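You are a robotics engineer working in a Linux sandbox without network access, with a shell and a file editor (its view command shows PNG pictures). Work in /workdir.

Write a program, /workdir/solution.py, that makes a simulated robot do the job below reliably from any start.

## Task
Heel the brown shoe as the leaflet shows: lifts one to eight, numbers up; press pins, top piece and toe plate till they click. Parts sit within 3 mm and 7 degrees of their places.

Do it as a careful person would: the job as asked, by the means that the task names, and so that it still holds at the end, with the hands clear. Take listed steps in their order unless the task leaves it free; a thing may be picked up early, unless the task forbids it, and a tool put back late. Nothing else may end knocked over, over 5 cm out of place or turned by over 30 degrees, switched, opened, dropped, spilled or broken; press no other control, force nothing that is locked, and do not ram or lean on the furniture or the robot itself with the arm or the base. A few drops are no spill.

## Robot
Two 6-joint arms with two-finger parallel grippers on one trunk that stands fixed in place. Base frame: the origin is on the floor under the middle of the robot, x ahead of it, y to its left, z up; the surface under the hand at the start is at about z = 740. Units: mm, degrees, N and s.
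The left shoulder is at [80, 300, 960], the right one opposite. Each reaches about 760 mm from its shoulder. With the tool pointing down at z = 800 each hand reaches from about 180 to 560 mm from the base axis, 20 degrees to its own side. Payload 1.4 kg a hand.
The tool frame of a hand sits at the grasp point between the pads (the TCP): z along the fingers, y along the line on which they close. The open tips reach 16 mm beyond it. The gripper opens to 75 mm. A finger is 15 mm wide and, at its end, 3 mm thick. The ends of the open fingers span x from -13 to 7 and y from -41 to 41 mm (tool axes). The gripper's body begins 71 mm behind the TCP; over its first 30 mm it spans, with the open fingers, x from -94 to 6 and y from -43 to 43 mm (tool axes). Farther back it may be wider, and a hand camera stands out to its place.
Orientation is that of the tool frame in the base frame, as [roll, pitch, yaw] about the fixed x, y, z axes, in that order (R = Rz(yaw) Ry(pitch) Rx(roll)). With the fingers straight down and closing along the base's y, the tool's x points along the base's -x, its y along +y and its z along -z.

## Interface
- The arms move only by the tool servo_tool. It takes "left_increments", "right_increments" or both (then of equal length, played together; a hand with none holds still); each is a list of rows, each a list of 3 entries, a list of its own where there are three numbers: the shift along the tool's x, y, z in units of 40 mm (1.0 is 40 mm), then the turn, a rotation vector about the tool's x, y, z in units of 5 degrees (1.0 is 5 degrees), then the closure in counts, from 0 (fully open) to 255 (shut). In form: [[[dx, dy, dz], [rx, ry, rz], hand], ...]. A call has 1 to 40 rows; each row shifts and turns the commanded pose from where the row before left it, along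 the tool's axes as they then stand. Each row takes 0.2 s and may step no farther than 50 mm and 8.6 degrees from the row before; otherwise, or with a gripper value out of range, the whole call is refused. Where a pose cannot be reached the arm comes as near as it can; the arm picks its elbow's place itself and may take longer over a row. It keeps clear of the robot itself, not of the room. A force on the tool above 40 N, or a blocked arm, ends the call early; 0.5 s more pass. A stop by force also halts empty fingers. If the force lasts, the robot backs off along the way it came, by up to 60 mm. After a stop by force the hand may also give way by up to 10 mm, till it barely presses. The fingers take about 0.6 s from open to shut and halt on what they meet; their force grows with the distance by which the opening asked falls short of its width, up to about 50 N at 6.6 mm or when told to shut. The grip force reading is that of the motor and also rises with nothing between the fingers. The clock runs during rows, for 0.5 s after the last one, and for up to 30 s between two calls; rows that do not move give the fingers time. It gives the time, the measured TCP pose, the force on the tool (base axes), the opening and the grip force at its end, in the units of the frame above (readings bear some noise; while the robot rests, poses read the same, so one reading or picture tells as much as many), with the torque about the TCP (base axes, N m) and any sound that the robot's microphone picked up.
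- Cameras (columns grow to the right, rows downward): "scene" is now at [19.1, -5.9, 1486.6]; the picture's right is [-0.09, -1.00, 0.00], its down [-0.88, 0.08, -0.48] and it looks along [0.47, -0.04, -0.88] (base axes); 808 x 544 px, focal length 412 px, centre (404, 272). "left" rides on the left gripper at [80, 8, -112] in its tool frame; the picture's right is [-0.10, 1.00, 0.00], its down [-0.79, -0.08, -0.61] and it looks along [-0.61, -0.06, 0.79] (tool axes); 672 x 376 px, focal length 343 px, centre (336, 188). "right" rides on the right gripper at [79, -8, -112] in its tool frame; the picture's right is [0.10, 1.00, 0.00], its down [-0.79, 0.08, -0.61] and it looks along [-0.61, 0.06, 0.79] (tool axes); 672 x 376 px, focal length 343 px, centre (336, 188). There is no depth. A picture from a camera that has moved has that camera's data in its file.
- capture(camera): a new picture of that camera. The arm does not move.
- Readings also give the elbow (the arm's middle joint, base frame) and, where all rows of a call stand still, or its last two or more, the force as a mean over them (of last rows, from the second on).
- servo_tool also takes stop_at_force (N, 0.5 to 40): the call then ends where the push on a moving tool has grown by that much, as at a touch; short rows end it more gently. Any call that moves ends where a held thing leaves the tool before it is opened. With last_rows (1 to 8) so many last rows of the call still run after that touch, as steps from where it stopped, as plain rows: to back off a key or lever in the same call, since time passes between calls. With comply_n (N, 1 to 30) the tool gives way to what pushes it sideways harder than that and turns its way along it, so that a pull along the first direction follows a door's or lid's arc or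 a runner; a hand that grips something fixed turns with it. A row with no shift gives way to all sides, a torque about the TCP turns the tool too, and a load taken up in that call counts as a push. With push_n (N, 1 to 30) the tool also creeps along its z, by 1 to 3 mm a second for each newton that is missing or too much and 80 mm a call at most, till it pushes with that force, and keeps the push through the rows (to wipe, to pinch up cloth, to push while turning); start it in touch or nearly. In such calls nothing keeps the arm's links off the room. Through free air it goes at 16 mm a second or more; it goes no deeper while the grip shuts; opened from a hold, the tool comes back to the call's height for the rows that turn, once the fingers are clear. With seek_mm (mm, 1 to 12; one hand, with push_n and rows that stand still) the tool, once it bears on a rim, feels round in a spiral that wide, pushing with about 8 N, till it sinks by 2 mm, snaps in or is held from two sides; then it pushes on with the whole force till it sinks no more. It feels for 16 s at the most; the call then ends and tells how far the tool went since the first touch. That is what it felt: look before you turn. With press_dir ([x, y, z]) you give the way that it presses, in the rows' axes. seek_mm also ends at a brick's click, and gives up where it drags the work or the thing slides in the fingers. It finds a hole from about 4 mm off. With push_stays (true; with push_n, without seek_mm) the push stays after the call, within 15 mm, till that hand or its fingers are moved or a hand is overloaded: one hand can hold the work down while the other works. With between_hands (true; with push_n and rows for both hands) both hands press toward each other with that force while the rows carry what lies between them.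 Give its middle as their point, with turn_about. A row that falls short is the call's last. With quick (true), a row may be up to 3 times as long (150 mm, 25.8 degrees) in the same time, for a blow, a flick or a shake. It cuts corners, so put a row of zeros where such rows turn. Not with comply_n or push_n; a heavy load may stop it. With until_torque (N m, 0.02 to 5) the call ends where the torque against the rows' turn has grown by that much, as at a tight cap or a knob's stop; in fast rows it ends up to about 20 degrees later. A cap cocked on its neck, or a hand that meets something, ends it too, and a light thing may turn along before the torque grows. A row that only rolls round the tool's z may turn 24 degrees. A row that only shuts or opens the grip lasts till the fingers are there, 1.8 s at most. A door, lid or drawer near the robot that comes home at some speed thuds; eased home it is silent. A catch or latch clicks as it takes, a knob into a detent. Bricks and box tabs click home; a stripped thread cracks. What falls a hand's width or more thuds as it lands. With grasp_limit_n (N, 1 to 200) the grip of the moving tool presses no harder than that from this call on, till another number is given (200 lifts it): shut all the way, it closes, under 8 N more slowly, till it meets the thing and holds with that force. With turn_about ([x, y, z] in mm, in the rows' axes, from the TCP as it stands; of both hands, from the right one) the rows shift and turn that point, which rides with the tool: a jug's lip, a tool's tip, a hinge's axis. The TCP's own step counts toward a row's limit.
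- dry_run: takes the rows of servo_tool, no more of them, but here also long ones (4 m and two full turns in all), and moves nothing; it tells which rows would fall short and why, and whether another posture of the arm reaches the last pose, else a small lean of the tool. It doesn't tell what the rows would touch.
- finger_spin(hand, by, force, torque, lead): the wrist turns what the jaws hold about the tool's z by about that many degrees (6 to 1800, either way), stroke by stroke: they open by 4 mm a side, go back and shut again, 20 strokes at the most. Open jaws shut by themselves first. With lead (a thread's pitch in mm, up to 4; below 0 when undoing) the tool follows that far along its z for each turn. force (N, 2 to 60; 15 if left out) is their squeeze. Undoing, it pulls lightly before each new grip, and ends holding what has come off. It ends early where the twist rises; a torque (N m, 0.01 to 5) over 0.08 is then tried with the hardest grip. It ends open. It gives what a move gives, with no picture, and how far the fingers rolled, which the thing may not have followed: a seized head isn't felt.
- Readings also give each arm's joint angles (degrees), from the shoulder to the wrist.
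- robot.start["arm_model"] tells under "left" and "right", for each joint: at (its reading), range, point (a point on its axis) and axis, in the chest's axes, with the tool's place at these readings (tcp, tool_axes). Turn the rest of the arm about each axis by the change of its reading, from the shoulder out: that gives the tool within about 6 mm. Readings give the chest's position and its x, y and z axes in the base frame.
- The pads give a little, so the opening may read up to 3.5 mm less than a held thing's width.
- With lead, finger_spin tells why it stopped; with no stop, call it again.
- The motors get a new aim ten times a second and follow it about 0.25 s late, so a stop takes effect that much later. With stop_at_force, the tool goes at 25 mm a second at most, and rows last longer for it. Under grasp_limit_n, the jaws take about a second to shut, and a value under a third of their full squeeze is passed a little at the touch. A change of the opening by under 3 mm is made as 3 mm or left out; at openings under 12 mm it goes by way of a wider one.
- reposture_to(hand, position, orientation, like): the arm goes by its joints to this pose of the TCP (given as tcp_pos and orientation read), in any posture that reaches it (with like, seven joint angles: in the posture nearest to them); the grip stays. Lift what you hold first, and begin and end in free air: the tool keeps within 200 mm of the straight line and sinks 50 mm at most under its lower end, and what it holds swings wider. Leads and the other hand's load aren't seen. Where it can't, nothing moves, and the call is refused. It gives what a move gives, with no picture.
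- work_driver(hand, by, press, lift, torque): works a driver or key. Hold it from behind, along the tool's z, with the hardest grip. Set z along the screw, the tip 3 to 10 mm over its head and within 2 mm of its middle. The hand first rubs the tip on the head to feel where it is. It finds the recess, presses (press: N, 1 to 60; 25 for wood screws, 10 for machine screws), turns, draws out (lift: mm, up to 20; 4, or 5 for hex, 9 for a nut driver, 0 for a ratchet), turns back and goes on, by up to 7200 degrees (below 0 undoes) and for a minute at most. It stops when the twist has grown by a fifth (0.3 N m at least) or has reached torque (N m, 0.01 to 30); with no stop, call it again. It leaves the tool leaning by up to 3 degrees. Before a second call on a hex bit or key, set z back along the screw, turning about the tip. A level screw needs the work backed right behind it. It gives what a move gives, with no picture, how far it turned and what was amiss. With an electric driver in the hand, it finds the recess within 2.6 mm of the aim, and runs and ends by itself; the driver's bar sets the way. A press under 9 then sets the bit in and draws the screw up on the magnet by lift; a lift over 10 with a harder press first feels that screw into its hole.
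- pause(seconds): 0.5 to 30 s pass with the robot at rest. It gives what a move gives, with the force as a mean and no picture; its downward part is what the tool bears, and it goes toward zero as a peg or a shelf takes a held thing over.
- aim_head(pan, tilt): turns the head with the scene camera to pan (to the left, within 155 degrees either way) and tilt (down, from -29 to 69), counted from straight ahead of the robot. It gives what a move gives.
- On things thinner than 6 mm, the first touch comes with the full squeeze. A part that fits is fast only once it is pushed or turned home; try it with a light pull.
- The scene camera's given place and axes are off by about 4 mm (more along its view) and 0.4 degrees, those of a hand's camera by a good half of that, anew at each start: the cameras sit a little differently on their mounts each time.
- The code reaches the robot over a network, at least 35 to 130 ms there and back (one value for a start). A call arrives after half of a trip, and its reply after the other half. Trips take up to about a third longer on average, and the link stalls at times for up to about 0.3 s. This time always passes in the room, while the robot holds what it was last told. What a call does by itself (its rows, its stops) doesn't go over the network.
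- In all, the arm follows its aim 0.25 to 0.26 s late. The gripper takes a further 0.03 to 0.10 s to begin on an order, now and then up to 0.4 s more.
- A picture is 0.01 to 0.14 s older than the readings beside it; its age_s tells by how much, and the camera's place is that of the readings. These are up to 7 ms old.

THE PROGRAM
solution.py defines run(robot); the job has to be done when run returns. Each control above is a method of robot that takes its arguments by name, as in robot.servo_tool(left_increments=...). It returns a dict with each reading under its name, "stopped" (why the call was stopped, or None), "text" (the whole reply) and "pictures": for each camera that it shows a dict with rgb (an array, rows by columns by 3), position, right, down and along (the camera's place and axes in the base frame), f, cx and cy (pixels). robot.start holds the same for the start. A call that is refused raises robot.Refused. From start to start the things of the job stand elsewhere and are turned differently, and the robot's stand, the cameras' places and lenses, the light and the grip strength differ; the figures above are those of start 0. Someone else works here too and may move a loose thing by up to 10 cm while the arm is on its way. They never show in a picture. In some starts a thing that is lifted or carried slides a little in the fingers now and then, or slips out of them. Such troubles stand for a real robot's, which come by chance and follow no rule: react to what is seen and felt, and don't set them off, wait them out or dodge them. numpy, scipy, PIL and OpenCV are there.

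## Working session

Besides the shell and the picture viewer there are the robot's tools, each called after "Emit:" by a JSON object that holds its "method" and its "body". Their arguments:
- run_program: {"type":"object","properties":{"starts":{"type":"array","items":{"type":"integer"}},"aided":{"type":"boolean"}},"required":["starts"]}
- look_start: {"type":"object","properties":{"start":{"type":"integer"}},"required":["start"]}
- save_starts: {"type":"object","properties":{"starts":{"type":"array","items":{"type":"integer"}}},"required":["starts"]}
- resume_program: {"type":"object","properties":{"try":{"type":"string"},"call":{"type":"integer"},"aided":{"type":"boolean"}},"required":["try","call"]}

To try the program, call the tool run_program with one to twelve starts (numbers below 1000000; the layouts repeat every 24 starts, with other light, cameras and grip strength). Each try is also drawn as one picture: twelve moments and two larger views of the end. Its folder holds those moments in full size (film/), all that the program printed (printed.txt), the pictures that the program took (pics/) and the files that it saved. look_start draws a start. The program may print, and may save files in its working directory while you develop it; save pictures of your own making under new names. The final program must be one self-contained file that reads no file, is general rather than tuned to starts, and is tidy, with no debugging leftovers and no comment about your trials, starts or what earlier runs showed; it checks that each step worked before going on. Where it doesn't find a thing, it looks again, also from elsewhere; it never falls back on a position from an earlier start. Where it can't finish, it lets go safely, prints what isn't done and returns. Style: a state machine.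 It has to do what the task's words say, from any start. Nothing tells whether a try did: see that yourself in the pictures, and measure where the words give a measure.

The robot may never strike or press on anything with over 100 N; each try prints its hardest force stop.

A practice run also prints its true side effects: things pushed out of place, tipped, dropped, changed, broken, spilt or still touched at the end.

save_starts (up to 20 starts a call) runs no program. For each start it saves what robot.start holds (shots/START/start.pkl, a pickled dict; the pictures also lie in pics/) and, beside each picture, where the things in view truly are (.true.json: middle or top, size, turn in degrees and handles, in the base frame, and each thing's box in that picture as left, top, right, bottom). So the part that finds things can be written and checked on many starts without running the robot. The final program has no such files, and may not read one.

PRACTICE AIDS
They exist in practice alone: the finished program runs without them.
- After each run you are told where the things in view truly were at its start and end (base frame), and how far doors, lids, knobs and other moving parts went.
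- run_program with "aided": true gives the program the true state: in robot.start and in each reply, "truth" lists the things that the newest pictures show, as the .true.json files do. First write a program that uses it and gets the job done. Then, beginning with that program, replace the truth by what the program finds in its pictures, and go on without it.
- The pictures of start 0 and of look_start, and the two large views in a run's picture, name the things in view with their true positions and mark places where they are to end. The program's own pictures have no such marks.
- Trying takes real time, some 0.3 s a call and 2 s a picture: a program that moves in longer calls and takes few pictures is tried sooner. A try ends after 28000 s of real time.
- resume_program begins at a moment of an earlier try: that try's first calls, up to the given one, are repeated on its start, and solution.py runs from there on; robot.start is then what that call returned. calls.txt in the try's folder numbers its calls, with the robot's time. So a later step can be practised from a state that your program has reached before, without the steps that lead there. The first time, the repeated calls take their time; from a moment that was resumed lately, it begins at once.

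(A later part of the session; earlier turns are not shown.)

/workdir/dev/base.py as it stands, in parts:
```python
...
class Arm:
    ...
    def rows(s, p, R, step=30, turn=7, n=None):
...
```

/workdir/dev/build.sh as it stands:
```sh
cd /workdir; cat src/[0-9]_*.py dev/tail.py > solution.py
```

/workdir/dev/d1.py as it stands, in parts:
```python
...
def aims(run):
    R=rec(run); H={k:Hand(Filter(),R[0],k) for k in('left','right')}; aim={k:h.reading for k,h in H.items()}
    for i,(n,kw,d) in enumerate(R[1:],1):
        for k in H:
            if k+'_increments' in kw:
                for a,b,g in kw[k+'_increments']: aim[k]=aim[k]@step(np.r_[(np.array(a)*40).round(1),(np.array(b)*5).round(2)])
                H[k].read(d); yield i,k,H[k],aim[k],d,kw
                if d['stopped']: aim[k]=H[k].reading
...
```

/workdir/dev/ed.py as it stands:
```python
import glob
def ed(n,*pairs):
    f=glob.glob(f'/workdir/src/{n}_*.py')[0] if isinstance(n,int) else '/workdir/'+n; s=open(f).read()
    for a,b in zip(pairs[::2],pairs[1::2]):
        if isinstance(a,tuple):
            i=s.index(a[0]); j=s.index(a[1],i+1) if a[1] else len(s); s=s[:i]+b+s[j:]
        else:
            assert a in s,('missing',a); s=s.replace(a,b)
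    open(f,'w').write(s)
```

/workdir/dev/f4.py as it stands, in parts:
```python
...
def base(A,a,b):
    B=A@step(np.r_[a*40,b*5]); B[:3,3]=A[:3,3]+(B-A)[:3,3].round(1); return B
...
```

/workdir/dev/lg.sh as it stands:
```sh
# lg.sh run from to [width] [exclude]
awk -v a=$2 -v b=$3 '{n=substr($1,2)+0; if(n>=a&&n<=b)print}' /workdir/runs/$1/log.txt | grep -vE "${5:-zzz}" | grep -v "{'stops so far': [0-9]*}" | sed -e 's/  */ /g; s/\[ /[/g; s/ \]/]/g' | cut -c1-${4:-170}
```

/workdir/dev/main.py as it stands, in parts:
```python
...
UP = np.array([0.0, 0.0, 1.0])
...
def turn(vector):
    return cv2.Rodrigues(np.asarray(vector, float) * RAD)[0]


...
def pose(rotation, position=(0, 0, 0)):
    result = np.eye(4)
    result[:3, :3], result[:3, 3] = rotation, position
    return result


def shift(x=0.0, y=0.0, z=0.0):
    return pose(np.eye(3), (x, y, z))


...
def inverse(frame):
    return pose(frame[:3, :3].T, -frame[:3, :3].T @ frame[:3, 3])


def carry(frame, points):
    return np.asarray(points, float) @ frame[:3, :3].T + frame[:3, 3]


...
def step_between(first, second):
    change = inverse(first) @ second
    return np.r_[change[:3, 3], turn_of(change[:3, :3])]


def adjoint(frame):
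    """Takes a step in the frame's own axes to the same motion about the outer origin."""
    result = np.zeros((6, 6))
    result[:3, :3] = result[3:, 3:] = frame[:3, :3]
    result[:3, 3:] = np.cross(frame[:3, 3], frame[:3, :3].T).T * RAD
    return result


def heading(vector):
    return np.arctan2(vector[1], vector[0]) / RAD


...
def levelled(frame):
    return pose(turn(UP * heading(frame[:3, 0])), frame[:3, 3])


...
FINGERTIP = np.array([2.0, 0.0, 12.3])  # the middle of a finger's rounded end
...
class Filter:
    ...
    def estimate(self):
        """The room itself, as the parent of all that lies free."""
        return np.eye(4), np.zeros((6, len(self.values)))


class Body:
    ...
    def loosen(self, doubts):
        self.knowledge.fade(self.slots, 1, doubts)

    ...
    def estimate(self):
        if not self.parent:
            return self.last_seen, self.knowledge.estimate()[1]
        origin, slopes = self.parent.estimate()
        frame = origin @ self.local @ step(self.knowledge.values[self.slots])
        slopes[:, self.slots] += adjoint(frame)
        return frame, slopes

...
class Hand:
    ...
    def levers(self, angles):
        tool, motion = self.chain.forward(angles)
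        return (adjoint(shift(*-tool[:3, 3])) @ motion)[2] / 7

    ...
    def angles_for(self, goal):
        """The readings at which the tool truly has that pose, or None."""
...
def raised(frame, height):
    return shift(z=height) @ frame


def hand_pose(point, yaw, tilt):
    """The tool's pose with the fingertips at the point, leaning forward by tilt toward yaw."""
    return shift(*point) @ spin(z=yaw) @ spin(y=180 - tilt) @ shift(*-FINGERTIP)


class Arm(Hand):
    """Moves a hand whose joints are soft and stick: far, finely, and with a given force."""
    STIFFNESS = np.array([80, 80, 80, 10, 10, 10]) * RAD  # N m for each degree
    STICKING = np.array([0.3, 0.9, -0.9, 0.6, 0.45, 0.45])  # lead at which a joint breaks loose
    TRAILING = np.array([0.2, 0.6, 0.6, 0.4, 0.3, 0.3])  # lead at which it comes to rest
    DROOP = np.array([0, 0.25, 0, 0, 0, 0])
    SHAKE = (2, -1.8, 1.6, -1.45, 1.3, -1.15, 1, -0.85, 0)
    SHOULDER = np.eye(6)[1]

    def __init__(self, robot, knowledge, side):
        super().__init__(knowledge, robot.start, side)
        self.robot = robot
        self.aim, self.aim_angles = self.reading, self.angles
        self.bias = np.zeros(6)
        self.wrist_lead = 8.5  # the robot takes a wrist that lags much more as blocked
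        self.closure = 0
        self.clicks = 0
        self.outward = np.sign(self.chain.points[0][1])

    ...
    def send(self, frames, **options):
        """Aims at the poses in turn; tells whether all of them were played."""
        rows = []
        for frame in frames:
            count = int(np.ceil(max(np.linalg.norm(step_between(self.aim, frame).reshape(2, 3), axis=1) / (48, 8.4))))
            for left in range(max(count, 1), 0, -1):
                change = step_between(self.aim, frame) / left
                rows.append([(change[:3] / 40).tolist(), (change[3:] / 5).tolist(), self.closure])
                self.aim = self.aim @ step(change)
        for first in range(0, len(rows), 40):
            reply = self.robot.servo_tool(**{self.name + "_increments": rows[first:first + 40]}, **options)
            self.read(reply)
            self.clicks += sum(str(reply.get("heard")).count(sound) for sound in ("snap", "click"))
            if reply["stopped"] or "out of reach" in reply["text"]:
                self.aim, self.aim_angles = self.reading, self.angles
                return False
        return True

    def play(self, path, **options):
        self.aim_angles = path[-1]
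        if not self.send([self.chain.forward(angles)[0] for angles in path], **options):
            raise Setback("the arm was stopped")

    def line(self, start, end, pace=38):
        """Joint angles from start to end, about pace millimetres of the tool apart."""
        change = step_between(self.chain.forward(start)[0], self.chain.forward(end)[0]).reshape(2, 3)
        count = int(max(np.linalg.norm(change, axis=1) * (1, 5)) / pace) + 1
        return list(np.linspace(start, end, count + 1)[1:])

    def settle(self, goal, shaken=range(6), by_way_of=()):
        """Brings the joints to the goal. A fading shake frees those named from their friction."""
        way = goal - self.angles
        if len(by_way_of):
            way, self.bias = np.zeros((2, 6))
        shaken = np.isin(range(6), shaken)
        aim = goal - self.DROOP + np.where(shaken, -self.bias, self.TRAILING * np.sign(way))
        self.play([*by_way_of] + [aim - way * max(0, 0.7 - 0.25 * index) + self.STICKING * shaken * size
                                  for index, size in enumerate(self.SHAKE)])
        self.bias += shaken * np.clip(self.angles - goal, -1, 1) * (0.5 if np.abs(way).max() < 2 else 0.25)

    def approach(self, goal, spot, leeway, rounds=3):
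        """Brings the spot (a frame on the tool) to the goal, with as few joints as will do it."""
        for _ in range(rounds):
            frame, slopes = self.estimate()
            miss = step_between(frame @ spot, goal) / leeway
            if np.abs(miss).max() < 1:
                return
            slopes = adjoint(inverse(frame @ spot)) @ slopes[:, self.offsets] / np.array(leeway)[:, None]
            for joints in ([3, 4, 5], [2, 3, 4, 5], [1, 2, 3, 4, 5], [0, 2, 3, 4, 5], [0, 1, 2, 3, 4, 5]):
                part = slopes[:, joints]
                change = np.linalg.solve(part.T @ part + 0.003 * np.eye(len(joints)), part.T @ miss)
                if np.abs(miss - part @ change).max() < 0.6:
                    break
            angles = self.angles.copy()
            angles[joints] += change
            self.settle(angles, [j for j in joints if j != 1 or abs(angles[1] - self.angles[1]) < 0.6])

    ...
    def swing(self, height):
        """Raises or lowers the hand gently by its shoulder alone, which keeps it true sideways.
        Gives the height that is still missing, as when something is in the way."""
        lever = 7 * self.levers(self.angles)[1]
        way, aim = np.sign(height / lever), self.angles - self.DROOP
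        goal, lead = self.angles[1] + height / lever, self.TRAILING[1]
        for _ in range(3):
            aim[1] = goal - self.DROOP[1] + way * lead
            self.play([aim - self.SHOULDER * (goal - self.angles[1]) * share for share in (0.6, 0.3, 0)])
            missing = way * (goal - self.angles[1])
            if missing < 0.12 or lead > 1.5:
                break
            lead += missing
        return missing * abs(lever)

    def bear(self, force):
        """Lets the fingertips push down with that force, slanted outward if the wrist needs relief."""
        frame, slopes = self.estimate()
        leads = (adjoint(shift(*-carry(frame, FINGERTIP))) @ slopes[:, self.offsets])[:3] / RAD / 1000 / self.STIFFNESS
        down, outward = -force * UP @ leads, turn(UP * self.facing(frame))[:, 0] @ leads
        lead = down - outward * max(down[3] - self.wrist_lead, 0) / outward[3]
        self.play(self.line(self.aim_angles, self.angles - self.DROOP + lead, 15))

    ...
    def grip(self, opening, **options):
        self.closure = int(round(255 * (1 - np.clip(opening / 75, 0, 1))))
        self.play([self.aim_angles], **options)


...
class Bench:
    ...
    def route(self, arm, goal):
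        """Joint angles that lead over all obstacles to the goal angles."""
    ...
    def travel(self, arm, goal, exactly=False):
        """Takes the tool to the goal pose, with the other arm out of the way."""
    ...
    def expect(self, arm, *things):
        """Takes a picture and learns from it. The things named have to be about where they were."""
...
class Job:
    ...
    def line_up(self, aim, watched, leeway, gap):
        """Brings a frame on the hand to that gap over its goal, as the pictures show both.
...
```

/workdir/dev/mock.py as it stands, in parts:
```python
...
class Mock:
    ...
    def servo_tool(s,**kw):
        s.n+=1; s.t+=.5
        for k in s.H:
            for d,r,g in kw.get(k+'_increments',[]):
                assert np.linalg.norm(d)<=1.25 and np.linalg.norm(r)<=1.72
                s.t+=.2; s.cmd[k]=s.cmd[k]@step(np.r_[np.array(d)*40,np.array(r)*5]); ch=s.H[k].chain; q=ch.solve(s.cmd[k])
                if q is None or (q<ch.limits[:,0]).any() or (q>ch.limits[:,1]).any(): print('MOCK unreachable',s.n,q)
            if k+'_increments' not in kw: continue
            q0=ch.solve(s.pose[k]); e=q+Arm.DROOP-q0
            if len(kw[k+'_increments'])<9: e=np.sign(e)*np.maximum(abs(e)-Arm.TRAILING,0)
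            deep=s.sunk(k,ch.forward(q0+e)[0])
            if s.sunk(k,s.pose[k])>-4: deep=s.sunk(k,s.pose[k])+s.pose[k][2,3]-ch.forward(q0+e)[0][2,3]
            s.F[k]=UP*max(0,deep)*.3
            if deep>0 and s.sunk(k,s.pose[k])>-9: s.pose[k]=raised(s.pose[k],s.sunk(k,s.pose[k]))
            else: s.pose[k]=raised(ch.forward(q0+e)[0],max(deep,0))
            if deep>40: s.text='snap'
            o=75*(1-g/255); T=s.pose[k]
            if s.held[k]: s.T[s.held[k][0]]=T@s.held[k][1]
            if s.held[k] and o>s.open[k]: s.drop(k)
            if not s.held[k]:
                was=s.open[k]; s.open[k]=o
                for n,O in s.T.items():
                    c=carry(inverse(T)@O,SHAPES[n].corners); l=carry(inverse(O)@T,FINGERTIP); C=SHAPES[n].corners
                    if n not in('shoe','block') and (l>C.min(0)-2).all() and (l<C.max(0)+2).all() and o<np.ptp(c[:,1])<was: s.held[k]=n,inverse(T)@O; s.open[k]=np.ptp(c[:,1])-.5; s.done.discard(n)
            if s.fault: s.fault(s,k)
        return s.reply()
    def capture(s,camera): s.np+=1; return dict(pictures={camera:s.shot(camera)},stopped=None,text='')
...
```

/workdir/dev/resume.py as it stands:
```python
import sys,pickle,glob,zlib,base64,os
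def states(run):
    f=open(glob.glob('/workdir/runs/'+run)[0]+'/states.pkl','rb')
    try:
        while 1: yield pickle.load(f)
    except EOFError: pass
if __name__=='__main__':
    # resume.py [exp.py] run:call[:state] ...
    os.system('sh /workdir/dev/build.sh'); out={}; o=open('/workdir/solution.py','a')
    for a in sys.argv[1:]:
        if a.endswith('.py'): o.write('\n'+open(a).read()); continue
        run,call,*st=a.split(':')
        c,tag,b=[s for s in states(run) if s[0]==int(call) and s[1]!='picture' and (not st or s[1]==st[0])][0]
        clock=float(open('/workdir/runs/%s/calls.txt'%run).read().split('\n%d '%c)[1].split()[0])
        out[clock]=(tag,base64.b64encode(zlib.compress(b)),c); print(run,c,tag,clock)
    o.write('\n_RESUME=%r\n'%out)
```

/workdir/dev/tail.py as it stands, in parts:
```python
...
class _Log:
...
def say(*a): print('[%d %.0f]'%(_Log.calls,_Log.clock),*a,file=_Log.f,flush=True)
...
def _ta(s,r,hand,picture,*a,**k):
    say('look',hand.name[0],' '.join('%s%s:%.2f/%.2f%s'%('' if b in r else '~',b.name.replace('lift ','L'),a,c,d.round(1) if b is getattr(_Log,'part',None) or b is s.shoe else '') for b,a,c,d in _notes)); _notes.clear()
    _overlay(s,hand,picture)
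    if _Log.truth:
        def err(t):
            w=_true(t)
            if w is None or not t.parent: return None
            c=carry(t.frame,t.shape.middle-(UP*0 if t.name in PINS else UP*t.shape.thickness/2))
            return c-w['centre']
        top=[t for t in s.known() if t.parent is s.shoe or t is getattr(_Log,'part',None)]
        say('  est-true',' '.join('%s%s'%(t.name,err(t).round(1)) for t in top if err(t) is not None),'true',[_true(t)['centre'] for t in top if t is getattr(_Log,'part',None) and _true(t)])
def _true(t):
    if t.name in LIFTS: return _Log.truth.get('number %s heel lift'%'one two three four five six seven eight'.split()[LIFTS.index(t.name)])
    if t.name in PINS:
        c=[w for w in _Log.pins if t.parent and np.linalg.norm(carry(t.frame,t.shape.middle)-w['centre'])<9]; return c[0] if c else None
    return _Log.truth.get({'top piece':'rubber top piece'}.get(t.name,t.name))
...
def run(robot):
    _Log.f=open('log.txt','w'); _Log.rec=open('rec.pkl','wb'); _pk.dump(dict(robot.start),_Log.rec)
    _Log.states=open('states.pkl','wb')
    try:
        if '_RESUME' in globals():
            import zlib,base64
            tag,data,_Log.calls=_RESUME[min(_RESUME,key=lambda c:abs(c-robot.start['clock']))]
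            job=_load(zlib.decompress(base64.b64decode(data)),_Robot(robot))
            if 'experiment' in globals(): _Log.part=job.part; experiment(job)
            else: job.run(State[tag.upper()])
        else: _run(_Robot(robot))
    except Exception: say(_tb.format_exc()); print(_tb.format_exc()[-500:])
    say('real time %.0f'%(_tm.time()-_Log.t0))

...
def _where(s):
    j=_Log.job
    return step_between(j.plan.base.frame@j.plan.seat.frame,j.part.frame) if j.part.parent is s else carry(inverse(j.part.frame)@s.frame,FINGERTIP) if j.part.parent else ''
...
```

```bash
cd /workdir; python - <<'E'
import sys; sys.path.insert(0,'dev')
from ed import ed
ed(5,'''    TRAILING = np.array([0.2, 0.6, 0.6, 0.4, 0.3, 0.3])  # lead at which it comes to rest
    DROOP = np.array([0, 0.25, 0, 0, 0, 0])
''','''    DROOP = np.array([0, 0.15, 0.22, 0, 0, 0])
''',"        self.bias = np.zeros(6)\n","",
'''                rows.append([(change''','''                change = np.r_[change[:3].round(1), change[3:].round(2)]  # as fine as the robot takes it
                rows.append([(change''',
('''        way = goal - self.angles
        if len(by''','''    def approach'''),'''        way = np.zeros(6) if len(by_way_of) else goal - self.angles
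        shaken = np.isin(range(6), shaken)
        aim = goal - self.DROOP + np.where(shaken, 0, 0.9 * np.abs(self.STICKING) * np.sign(way))
        self.play([*by_way_of] + [aim - way * max(0, 0.7 - 0.25 * index) + self.STICKING * shaken * size
                                  for index, size in enumerate(self.SHAKE)])

''',"self.TRAILING[1]","self.STICKING[1]")
ed('dev/resume.py',"out[clock]=(tag,","from d1 import aims\n        A={k:a.tolist() for i,k,h,a,d,kw in aims(run) if i<=c} if run<'015' else {}\n        out[clock]=(A,tag,")
ed('dev/tail.py',"tag,data,_Log.calls=","A,tag,data,_Log.calls=","            if 'experiment' in","            for a in job.bench.arms: a.aim=np.array(A.get(a.name,a.aim))\n            if 'experiment' in",
"[_true(t)['centre'] for t in top if t is getattr(_Log,'part',None) and _true(t)]","[(_true(t)['centre'],_true(t)['yaw'],_true(t)['tilt']) for t in top if t is getattr(_Log,'part',None) and _true(t)]")
ed('dev/mock.py','Arm.TRAILING','abs(Arm.STICKING)*.9')
E
cat > dev/exp1.py <<'E'
def scour(self, ahead, aside, strokes):
    frame, slopes = self.estimate()
    axes=pose(turn(UP*(heading(frame[:3,1])-90)), carry(frame, FINGERTIP))
    motion = (adjoint(inverse(axes)) @ slopes[:, self.offsets])[:3]
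    ways=np.zeros((6,3)); ways[[1,3,4]]=np.linalg.inv(motion[:,[1,3,4]]); start=self.aim_angles; s=''
    for k in range(strokes):
        goal=start+ways@(ahead*(k+1)/strokes, aside*(-1)**k*(k<strokes-1),0)
        self.play([(self.aim_angles+goal)/2,goal]); s+=' %.1f,%.1f,%.1f |'%tuple(_where(self)[:3])
    say('scour',s)
def dip(self,height):
    lever = 7 * self.levers(self.angles)[1]
    aim=self.angles-self.DROOP; move=height/lever+np.sign(height/lever)*self.STICKING[1]
    self.play([aim+self.SHOULDER*move*s for s in (.5,.75,1)]); say('dip',height,_where(self),self.force,'lead',self.aim_angles-self.angles)
def experiment(s):
    bench, part, (arm, _, base, seat) = s.bench, s.part, s.plan
    for k,off in enumerate([(0,2.5),(0,2.5)]):
        def aim(): return base.frame @ raised(seat.frame, seat.entry)@shift(*off), inverse(arm.frame) @ part.frame
        goal, spot = aim()
        bench.travel(arm, raised(goal, 22) @ inverse(spot), exactly=True)
        bench.expect(arm, part, base)
        h=s.line_up(aim,[part,base],[1,1,2.5,1.5,1.5,1.5],6)
        dip(arm,-h-7); bench.expect(arm)
        scour(arm,8,4+k,16)
        bench.expect(arm); say('at',_where(arm))
        for f in (6,12,18,22,26,26,30,33):
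            arm.bear(f)
            if f in(12,30): bench.robot.capture(camera=arm.name); say(_true(part)['centre'],_true(part)['tilt'])
            if arm.clicks>2: break
        arm.bear(10); arm.bear(0); bench.expect(arm); say('at',_where(arm))
        if arm.clicks>2: arm.grip(60); arm.swing(25); bench.expect(arm); return
        arm.swing(16)
E
python dev/resume.py dev/exp1.py 014_start3:372:offer
```

```text
014_start3 372 offer 631.8
```

Emit:
{"method": "resume_program", "body": {"try": "014_start3", "call": 372, "aided": true}}

```text
start 3: the program ran to its end; ended at 667 s after 32 calls; force stops 0; side effects: heel top is still touched; picture: runs/019_start3/film.png
truly, at the start (base frame, mm): number one heel lift middle [590.0, 355.0, 760.0], turned -90.0 degrees; number two heel lift middle [475.0, -231.0, 760.0], turned -90.0 degrees; number three heel lift middle [475.0, 247.0, 760.0], turned -90.0 degrees; number four heel lift middle [590.0, -339.0, 760.0], turned -90.0 degrees; number five heel lift middle [590.0, 245.0, 760.0], turned -90.0 degrees; number six heel lift middle [475.0, 348.0, 760.0], turned -90.0 degrees; number seven heel lift middle [475.0, -343.0, 760.0], turned -90.0 degrees; number eight heel lift middle [590.0, -239.0, 760.0], turned -90.0 degrees; rubber top piece middle [395.0, 80.0, 762.0], turned -90.0 degrees; toe plate middle [394.0, -147.0, 757.0], turned -90.0 degrees; brown lasted shoe middle [550.0, -25.0, 828.0], turned -90.0 degrees; heel building board middle [505.0, 5.0, 752.0], turned -90.0 degrees; blue sock middle [756.0, -419.0, 743.0], its own corners (two of the hem, then the upper outer ends) [[697.0, -561.0, 745.0], [827.0, -429.0, 744.0], [772.0, -255.0, 745.0], [714.0, -277.0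, 748.0]], the middle of its top edge [743.0, -439.0, 743.0], 100% lying open; right-foot cork footbed middle [605.0, 342.0, 514.0], turned 90.0 degrees
truly, at the end (base frame, mm): number one heel lift middle [551.0, 78.0, 874.0], turned -90.0 degrees; number two heel lift middle [551.0, 76.0, 879.0], turned -90.0 degrees; number three heel lift middle [551.0, 75.0, 883.0], turned -90.0 degrees; number four heel lift middle [551.0, 73.0, 887.0], turned -91.0 degrees; number five heel lift middle [551.0, 71.0, 892.0], turned -92.0 degrees; number six heel lift middle [551.0, 70.0, 896.0], turned -93.0 degrees; number seven heel lift middle [551.0, 68.0, 901.0], turned -94.0 degrees; number eight heel lift middle [551.0, 67.0, 905.0], turned -94.0 degrees; rubber top piece middle [551.0, 67.0, 916.0], turned -90.0 degrees; toe plate middle [394.0, -147.0, 757.0], turned -90.0 degrees; brown lasted shoe middle [550.0, -25.0, 828.0], turned -90.0 degrees; heel building board middle [505.0, 5.0, 752.0], turned -90.0 degrees; heel leaflet middle [850.0, 29.0, 873.0], turned -90.0 degrees; sandal making board middle [650.0, 5.0, 504.0], turned 90.0 degrees; yellow duster middle [833.0, 359.0, 756.0], its own corners [[934.0, 407.0, 741.0], [908.0, 294.0, 741.0], [843.0, 259.0, 771.0], [721.0, 364.0, 741.0]], 36% lying open
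~~~~~~~^^^^^
  File "solution.py", line 1536, in experiment
    arm.bear(f)
    ~~~~~~~~^^^
  File "solution.py", line 1425, in new
    r=old(s,*a,**k); after(s,r,*a,**k); return r
  File "solution.py", line 912, in bear
    self.play(self.line(self.aim_angles, self.angles - self.DROOP + lead, 15))
    ~~~~~~~~~^^^^^^^^^^^^^^^^^^^^^^^^^^^^^^^^^^^^^^^^^^^^^^^^^^^^^^^^^^^^^^^^^
  File "solution.py", line 853, in play
    raise Setback("the arm was stopped")
<run_path>.Setback: the arm was stopped
```

```bash
cd /workdir; sh dev/lg.sh 019_start3 0 999 330 "look"
```

```text
[373 637] settle [0, 1, 2, 3, 4, 5] [28. 46. 48. 57. 104. 26.] dq [-0.01 0.09 0.24 -0.23 -0.15 -0.11] dp [-0.02 -0.28 -1.91]
[374 637] est-true lift 8[0. -1.3 -0.8] top piece[1.9 -0.6 -1.1] pin 1[-0.8 -1.1 -0.5] pin 2[-0.8 -1. -0.7] true [([547.0, 66.0, 939.0], -90.0, 0)]
[375 640] settle [2, 3, 4, 5] [28. 43. 57. 50. 104. 26.] dq [-0.03 -0.27 -0.31 0.16 -0.17 -0.05] dp [0.47 -0.45 3.94]
[376 642] settle [2, 3, 4, 5] [28. 43. 58. 49. 104. 25.] dq [0.07 -0.07 -0.13 0.19 0.01 -0.03] dp [-0.52 -0.44 1.13]
[377 642] est-true lift 8[0. -1.3 -0.6] top piece[1.5 -1.2 -1.5] true [([545.0, 67.0, 925.0], -90.0, 2)]
[377 642] lined up [-0.44 0.74 -0. -0.26 0.08 -0.07] 7.4
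[378 643] dip -14.365225126135442 [-0.92 3.22 2.31 -0.16 -0.11 -0.] [-1.6 2. 1.8] lead [-0.1 1.21 -0.11 0.01 -0.19 -0.1]
[379 643] est-true lift 8[-0.1 -1.4 -0.4] top piece[1.2 -1.2 -1.3] true [([545.0, 67.0, 916.0], -90.0, 1)]
[395 659] scour 1.3,2.0,3.6 | -0.8,1.5,3.0 | 1.2,0.3,3.5 | -1.4,1.1,3.4 | 0.7,0.1,3.4 | -0.8,-0.1,3.6 | 2.1,-1.3,3.3 | -1.2,-0.4,3.3 | 1.4,-1.3,3.2 | -0.6,-1.2,2.9 | 1.9,-2.2,3.3 | -0.1,-1.8,2.9 | 1.6,-2.8,3.1 | 0.3,-2.9,3.3 | 2.0,-3.6,3.4 | 1.0,-3.3,3.3 |
[396 659] est-true lift 8[-2.1 -0.3 -0.3] top piece[1.3 -1.8 -1.2] true [([551.0, 69.0, 916.0], -90.0, 2)]
[396 659] at [0.81 -3.04 3.2 -1.32 -0.27 0.36]
[397 660] bear 6 [-0.48 -1.08 2.01 -0.92 -0.34 0.22] [-8.1 5. 1.6]
[398 662] bear 12 [-1.08 0.32 0.21 -0.42 -0.33 0.02] [0.1 0.3 10.]
[399 662] [550.0, 68.0, 916.0] 1
[400 663] bear 18 [-1.46 2.19 -1.88 -0.01 -0.57 -0.22] [0.6 -1.1 17.]
[401 664] bear 22 [-1.05 2.33 -3.98 0.19 -0.65 -0.27] [-1.5 0.6 19.5]
[402 665] bear 26 [-0.22 2.58 -6.68 0.39 -0.82 -0.27] [0.6 -0.5 26.2]
[403 666] bear 26 [-0.79 3.26 -9.89 0.79 -0.98 -0.36] [-5.8 3.1 23.2]
[404 667] !! servo_tool {'stopped': 'stopped in row 2 (left hand): the arm was blocked; the commanded pose is now the measured one'}
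[404 667] Traceback (most recent call last):
 File "solution.py", line 1480, in run
 if 'experiment' in globals(): _Log.part=job.part; experiment(job)
 ~~~~~~~~~~^^^^^
 File "solution.py", line 1536, in experiment
 arm.bear(f)
 ~~~~~~~~^^^
 File "solution.py", line 1425, in new
 r=old(s,*a,**k); after(s,r,*a,**k); return r
 File "solution.py", line 912, in bear
 self.play(self.line(self.aim_angles, self.angles - self.DROOP + lead, 15))
 ~~~~~~~~~^^^^^^^^^^^^^^^^^^^^^^^^^^^^^^^^^^^^^^^^^^^^^^^^^^^^^^^^^^^^^^^^^
 File "solution.py", line 853, in play
 raise Setback("the arm was stopped")
<run_path>.Setback: the arm was stopped

[404 667] real time 244
```

```bash
cd /workdir; sh dev/lg.sh 014_start6 319 470 130 "settle|look|lined|inhand|bear (4|8|12|9) |RECOV|OFFER|PUSH|swing 12" | head -60
```

```text
[321 559] swing -8.5 missing -0.5 [-0.25 -0.24 1.79 0.69 -0.21 0.11] [-1. -0.4 1.4]
[325 563] bear 16 [-1.56 0.99 -1.54 1.87 -0.69 -0.06] [-5.5 3.4 11.6]
[326 564] bear 20 [-1.46 0.58 -2.46 2.31 -0.73 -0.06] [-4.7 1.3 16.9]
[327 565] bear 24 [-0.8 0.31 -3.65 2.5 -1.03 0.04] [-3.6 2.4 20.9]
[328 566] bear 28 [-0.93 2.18 -6.96 3.34 -1.29 -0.01] [-1.3 1.1 24.8]
[330 569] bear 0 [-3.87 -4.03 0.6 2.15 -0.9 0.1] [0.3 -0.5 0.]
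[330 569] XX push top piece the top piece did not click
[341 587] swing -8.7 missing -1.8 [-1.31 -1.61 2.08 0.73 -0.75 0.28] [-9.3 3.3 -2.4]
[345 591] bear 16 [-1.96 -0.34 -0.64 1.61 -1.02 0.15] [-0.9 1. 13.7]
[346 592] bear 20 [-1.13 -0.28 -1.65 2.02 -1.15 0.29] [-5.8 2.1 16.9]
[347 593] bear 24 [-1.09 0.82 -3.36 2.62 -1.3 0.31] [-2.4 1.4 21.7]
[348 594] bear 28 [-0.7 2.27 -7.56 3.47 -1.75 0.34] [-1.5 0.7 25.4]
[350 597] bear 0 [-3.44 -2.71 4.53 1.9 -1.14 0.49] [-6.2 3.9 -2.]
[350 597] XX push top piece the top piece did not click
[362 618] swing -8.7 missing -4.0 [-1.43 -1.71 1.88 0.88 -1. 0.22] [-11. 4.5 -3.2]
[366 622] bear 16 [-0.64 -1.54 -1.05 2.77 -2.1 0.13] [-3. 1.6 14.7]
[367 623] bear 20 [-0.25 -0.94 -2.44 3.37 -2.55 0.15] [-6. 2.1 17.1]
[368 624] bear 24 [0.35 0.03 -4.22 3.82 -3.05 0.19] [-1.1 0.8 22.4]
[369 625] bear 28 [0.84 0.94 -8.31 4.36 -3.5 0.11] [-2.6 0.6 24.5]
[371 628] bear 0 [-1.12 -1.91 1.3 3.05 -3.26 0.29] [-10.1 4.6 -3.5]
[371 628] XX push top piece the top piece did not click
[399 679] XX offer top piece the hand does not come to rest in its place
[422 719] swing -8.4 missing -3.4 [-1.36 -2.41 2.61 0.44 -0.83 0.06] [-1.7 1.2 0.3]
[426 723] bear 16 [-1.25 -0.94 -3.87 3.18 -2.59 -0.04] [-3.8 2. 12.6]
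[427 724] !! servo_tool {'heard': 'snap'}
[427 724] bear 20 [-0.54 -0.64 -5.38 3.78 -2.65 0.04] [-6. 3.2 16.6]
[428 725] bear 24 [0.17 -0.63 -5.9 4.35 -2.7 0.03] [-4.8 2.4 20.]
[430 728] bear 0 [0.64 -2.58 -1.63 4.67 -2.61 0.19] [-4.2 1.2 -0.6]
[430 728] == RELEASE top piece 
[431 729] == CHECK top piece 
[433 731] sits top piece [-0.11 -0.01 0.44 -0.12 0.36 -0.32]
[433 731] == PRESS top piece 
[448 758] swing -5.1 missing -9.4 [-0.58 -3.32 5.01] [-0.4 0.9 1.3]
[452 761] bear 16 [-0.46 -3.05 1.92] [-9.4 4.4 10.6]
[453 762] bear 20 [-1.27 -3.08 1.06] [-7.7 3.3 13.8]
[454 764] bear 7 [-1.29 -3.48 3.58] [2. 0.3 8.]
[455 765] bear 0 [-2.29 -7.5 7.15] [-8.4 3.6 -1.8]
[455 765] == CHECK top piece 
[457 767] sits top piece [-0.31 0.01 0.37 1.11 -1.06 -0.47]
[457 767] == PICK toe plate 
[457 767] plan toe plate right tilt 21 yaw 0 z 762.1 to shoe [40. 25. 125. 11. 105. 35.] [27. 38. 67. 53. 101. 22.]
[469 795] opening 30.0
```

```bash
cd /workdir; python - <<'E'
import sys; sys.path.insert(0,'dev')
from ed import ed
ed('dev/exp1.py',('def experiment',''),'''def experiment(s):
    global _where
    bench, part, (arm, _, base, seat) = s.bench, s.part, s.plan; L8=bench.things['lift 8']
    _where=lambda a:step_between(levelled(L8.frame)@shift(z=8),part.frame)
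    def look(tag):
        L8.loosen([.7,.7,0,0,0,1.5]); bench.expect(arm,L8); say(tag,_where(arm),'L8',step_between(base.frame,L8.frame)[[0,1,5]],_true(L8)['centre'],_true(L8)['yaw'],_true(part)['centre'])
    for k,off in enumerate([(0,-1.2),(0,-0.2),(0,-2.2),(1,-1.2),(-1,-1.2)]):
        def aim(): return levelled(L8.frame)@shift(*off,12.5), inverse(arm.frame) @ part.frame
        if k==0:
            goal, spot = aim()
            bench.travel(arm, raised(goal, 22) @ inverse(spot), exactly=True)
        look('look0')
        try: h=s.line_up(aim,[part,base],[.4,.5,4,2.5,1.5,1],7)
        except Setback: say('no rest'); h=_where(arm)[2]-4.5
        dip(arm,-h-6); look('touch')
        arm.bear(6); arm.bear(2); look('borne')
        arm.swing(10)
    r=bench.arms[1]
    arm.play(bench.route(arm,arm.angles_for(hand_pose((400,100,1050),-30,40))))
    arm.play(arm.line(arm.angles,arm.angles_for(hand_pose((420,40,1100),-70,88))))
    r.play(r.line(r.angles,r.angles_for(hand_pose((400,-110,1050),70,70))))
    cv2.imwrite('under.png',bench.robot.capture(camera='right')['pictures']['right']['rgb'][...,::-1])
''')
E
python dev/resume.py dev/exp1.py 014_start3:372:offer
```

```text
014_start3 372 offer 631.8
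```

Emit:
{"method": "resume_program", "body": {"try": "014_start3", "call": 372, "aided": true}}

```text
start 3: the program ran to its end; ended at 733 s after 77 calls; force stops 0; side effects: heel top is still touched; picture: runs/020_start3/film.png
truly, at the start (base frame, mm): number one heel lift middle [590.0, 355.0, 760.0], turned -90.0 degrees; number two heel lift middle [475.0, -231.0, 760.0], turned -90.0 degrees; number three heel lift middle [475.0, 247.0, 760.0], turned -90.0 degrees; number four heel lift middle [590.0, -339.0, 760.0], turned -90.0 degrees; number five heel lift middle [590.0, 245.0, 760.0], turned -90.0 degrees; number six heel lift middle [475.0, 348.0, 760.0], turned -90.0 degrees; number seven heel lift middle [475.0, -343.0, 760.0], turned -90.0 degrees; number eight heel lift middle [590.0, -239.0, 760.0], turned -90.0 degrees; rubber top piece middle [395.0, 80.0, 762.0], turned -90.0 degrees; toe plate middle [394.0, -147.0, 757.0], turned -90.0 degrees; brown lasted shoe middle [550.0, -25.0, 828.0], turned -90.0 degrees; heel building board middle [505.0, 5.0, 752.0], turned -90.0 degrees; blue sock middle [756.0, -419.0, 743.0], its own corners (two of the hem, then the upper outer ends) [[697.0, -561.0, 745.0], [827.0, -429.0, 744.0], [772.0, -255.0, 745.0], [714.0, -277.0, 748.0]], the middle of its top edge [743.0, -439.0, 743.0], 100% lying open; right-foot cork footbed middle [605.0, 342.0, 514.0], turned 90.0 degrees
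truly, at the end (base frame, mm): number one heel lift middle [550.0, 78.0, 874.0], turned -90.0 degrees; number two heel lift middle [550.0, 76.0, 879.0], turned -90.0 degrees; number three heel lift middle [550.0, 76.0, 883.0], turned -90.0 degrees; number four heel lift middle [550.0, 74.0, 887.0], turned -90.0 degrees; number five heel lift middle [550.0, 73.0, 892.0], turned -90.0 degrees; number six heel lift middle [550.0, 71.0, 896.0], turned -90.0 degrees; number seven heel lift middle [550.0, 70.0, 901.0], turned -90.0 degrees; number eight heel lift middle [550.0, 69.0, 905.0], turned -90.0 degrees; rubber top piece middle [419.0, 41.0, 1093.0], turned -160.0 degrees; toe plate middle [394.0, -147.0, 757.0], turned -90.0 degrees; brown lasted shoe middle [550.0, -25.0, 828.0], turned -90.0 degrees; heel building board middle [505.0, 5.0, 752.0], turned -90.0 degrees
```

```bash
cd /workdir; sh dev/lg.sh 020_start3 0 999 150 "look |settle|est-true|swing|bear 2"
```

```text
[374 637] look0 [-0.46 -1.86 26.55 0.04 -1.35 0.34] L8 [-0.24 -0.11 0.27] [549.0, 69.0, 905.0] -90.0 [549.0, 67.0, 938.0]
[387 659] lined up [0.36 0.27 0. 0.4 0.66 -0.24] 7.9
[388 660] dip -13.89156953147699 [-0.27 -0.97 2.25 0.45 0.58 -0.32] [-4.6 2.4 0.7] lead [-0.07 1.21 -0.36 0.26 -0.03 0.03]
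[389 660] touch [0.03 -1.62 2.64 0.43 0.67 -0.55] L8 [0.06 0.2 0.71] [549.0, 69.0, 905.0] -90.0 [550.0, 68.0, 914.0]
[390 662] bear 6 [0.05 -0.95 1.04 0.74 0.51 -0.74] [-0.8 1.1 4.3]
[392 663] borne [0.12 -1.18 2.72 0.53 0.52 -0.98] L8 [-0.11 -0.02 0.98] [549.0, 69.0, 905.0] -90.0 [550.0, 68.0, 914.0]
[395 665] look0 [-0.27 -2.08 19.16 -0.84 1.23 -0.24] L8 [-0.46 -0.03 0.32] [549.0, 69.0, 905.0] -90.0 [551.0, 67.0, 931.0]
[398 670] lined up [-0.43 -0.16 0. 0.86 0.77 -0.2] 5.4
[399 671] dip -11.391397813383492 [0.28 -2.27 2.64 0.75 0.63 -0.05] [1.6 -0.2 1.2] lead [0.1 1.01 0.03 0.18 -0.18 0.03]
[400 671] touch [-0.28 -1.65 2.61 0.78 0.6 -0.53] L8 [-0.12 -0.42 0.76] [549.0, 69.0, 905.0] -90.0 [550.0, 67.0, 914.0]
[401 672] bear 6 [0.23 -1.07 1.62 1.18 0.53 -0.67] [5.1 -3.9 6.]
[403 674] borne [-0. -1.09 2.46 1.21 0.36 -0.65] L8 [0.01 -0.38 0.76] [549.0, 69.0, 905.0] -90.0 [550.0, 68.0, 914.0]
[406 676] look0 [-0.57 -1.87 16.29 -0.1 0.99 -0.43] L8 [-0.33 -0.39 0.51] [549.0, 69.0, 905.0] -90.0 [551.0, 67.0, 928.0]
[410 683] lined up [-0.18 -0.31 0. 0.44 0.51 -0.18] 8.1
[411 685] dip -14.089463418658625 [-1.04 -3.02 4.26 0.27 0.52 -0.31] [2.4 -2. 2.4] lead [-0.07 1.35 -0.23 0.24 -0.03 0.09]
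[412 685] touch [-0.56 -3.25 4.47 0.26 0.49 -0.13] L8 [-0.1 -0.51 0.35] [550.0, 69.0, 905.0] -90.0 [552.0, 67.0, 916.0]
[413 686] bear 6 [-0.63 -2.49 3.18 0.57 0.33 -0.22] [-2. 1. 3.7]
[415 687] borne [-0.29 -3.19 4.23 0.44 0.45 0.17] L8 [0.15 -0.3 0.04] [550.0, 69.0, 905.0] -90.0 [552.0, 67.0, 916.0]
[418 690] look0 [-0.32 -3.04 15.11 -0.49 0.86 -0.08] L8 [-0.67 -0.46 0.26] [550.0, 69.0, 905.0] -90.0 [552.0, 67.0, 926.0]
[426 704] lined up [0.43 -0.24 0. 0.53 0.04 -0.07] 7.5
[427 706] dip -13.532855407904776 [0.88 -0.95 1.73 0.8 0.12 -0.15] [-2.8 1.3 0.3] lead [-0.01 1.21 -0.41 0.18 0.21 -0.02]
[428 706] touch [-0.13 -1.06 2.1 0.78 0.13 -0.48] L8 [0.01 -0.39 0.53] [550.0, 69.0, 905.0] -90.0 [550.0, 68.0, 914.0]
[429 707] bear 6 [-1.21 0. 1. 1.08 0.05 -0.73] [-4.1 3.6 3.4]
[431 708] borne [-0.05 -0.5 2.63 0.9 0.02 -0.89] L8 [-0.3 -0.77 0.89] [550.0, 69.0, 905.0] -90.0 [550.0, 68.0, 914.0]
[433 710] look0 [-0.55 -1.6 13.88 -0.27 0.64 -0.57] L8 [-0.39 -0.82 0.54] [550.0, 69.0, 905.0] -90.0 [551.0, 67.0, 925.0]
[439 720] lined up [-0.06 -0.29 0. 0.43 0.38 -0.2] 8.4
[440 721] dip -14.392797485684241 [-0.38 -1.15 1.81 0.63 0.16 -0.17] [-3.3 1.9 2.7] lead [0.01 1.24 -0.47 0.14 -0.09 0.04]
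[441 721] touch [-0.28 -1.68 2.02 0.64 0.22 -0.29] L8 [-0.06 -0.34 0.46] [550.0, 69.0, 905.0] -90.0 [550.0, 67.0, 914.0]
[442 722] bear 6 [0.22 -1.44 1.23 0.84 0.15 -0.44] [3.4 -2.4 4.5]
[444 723] borne [-0.07 -1.43 2.02 0.82 0.17 -0.71] L8 [0.15 -0.3 0.73] [550.0, 69.0, 905.0] -90.0 [550.0, 68.0, 914.0]
[449 733] real time 354
```

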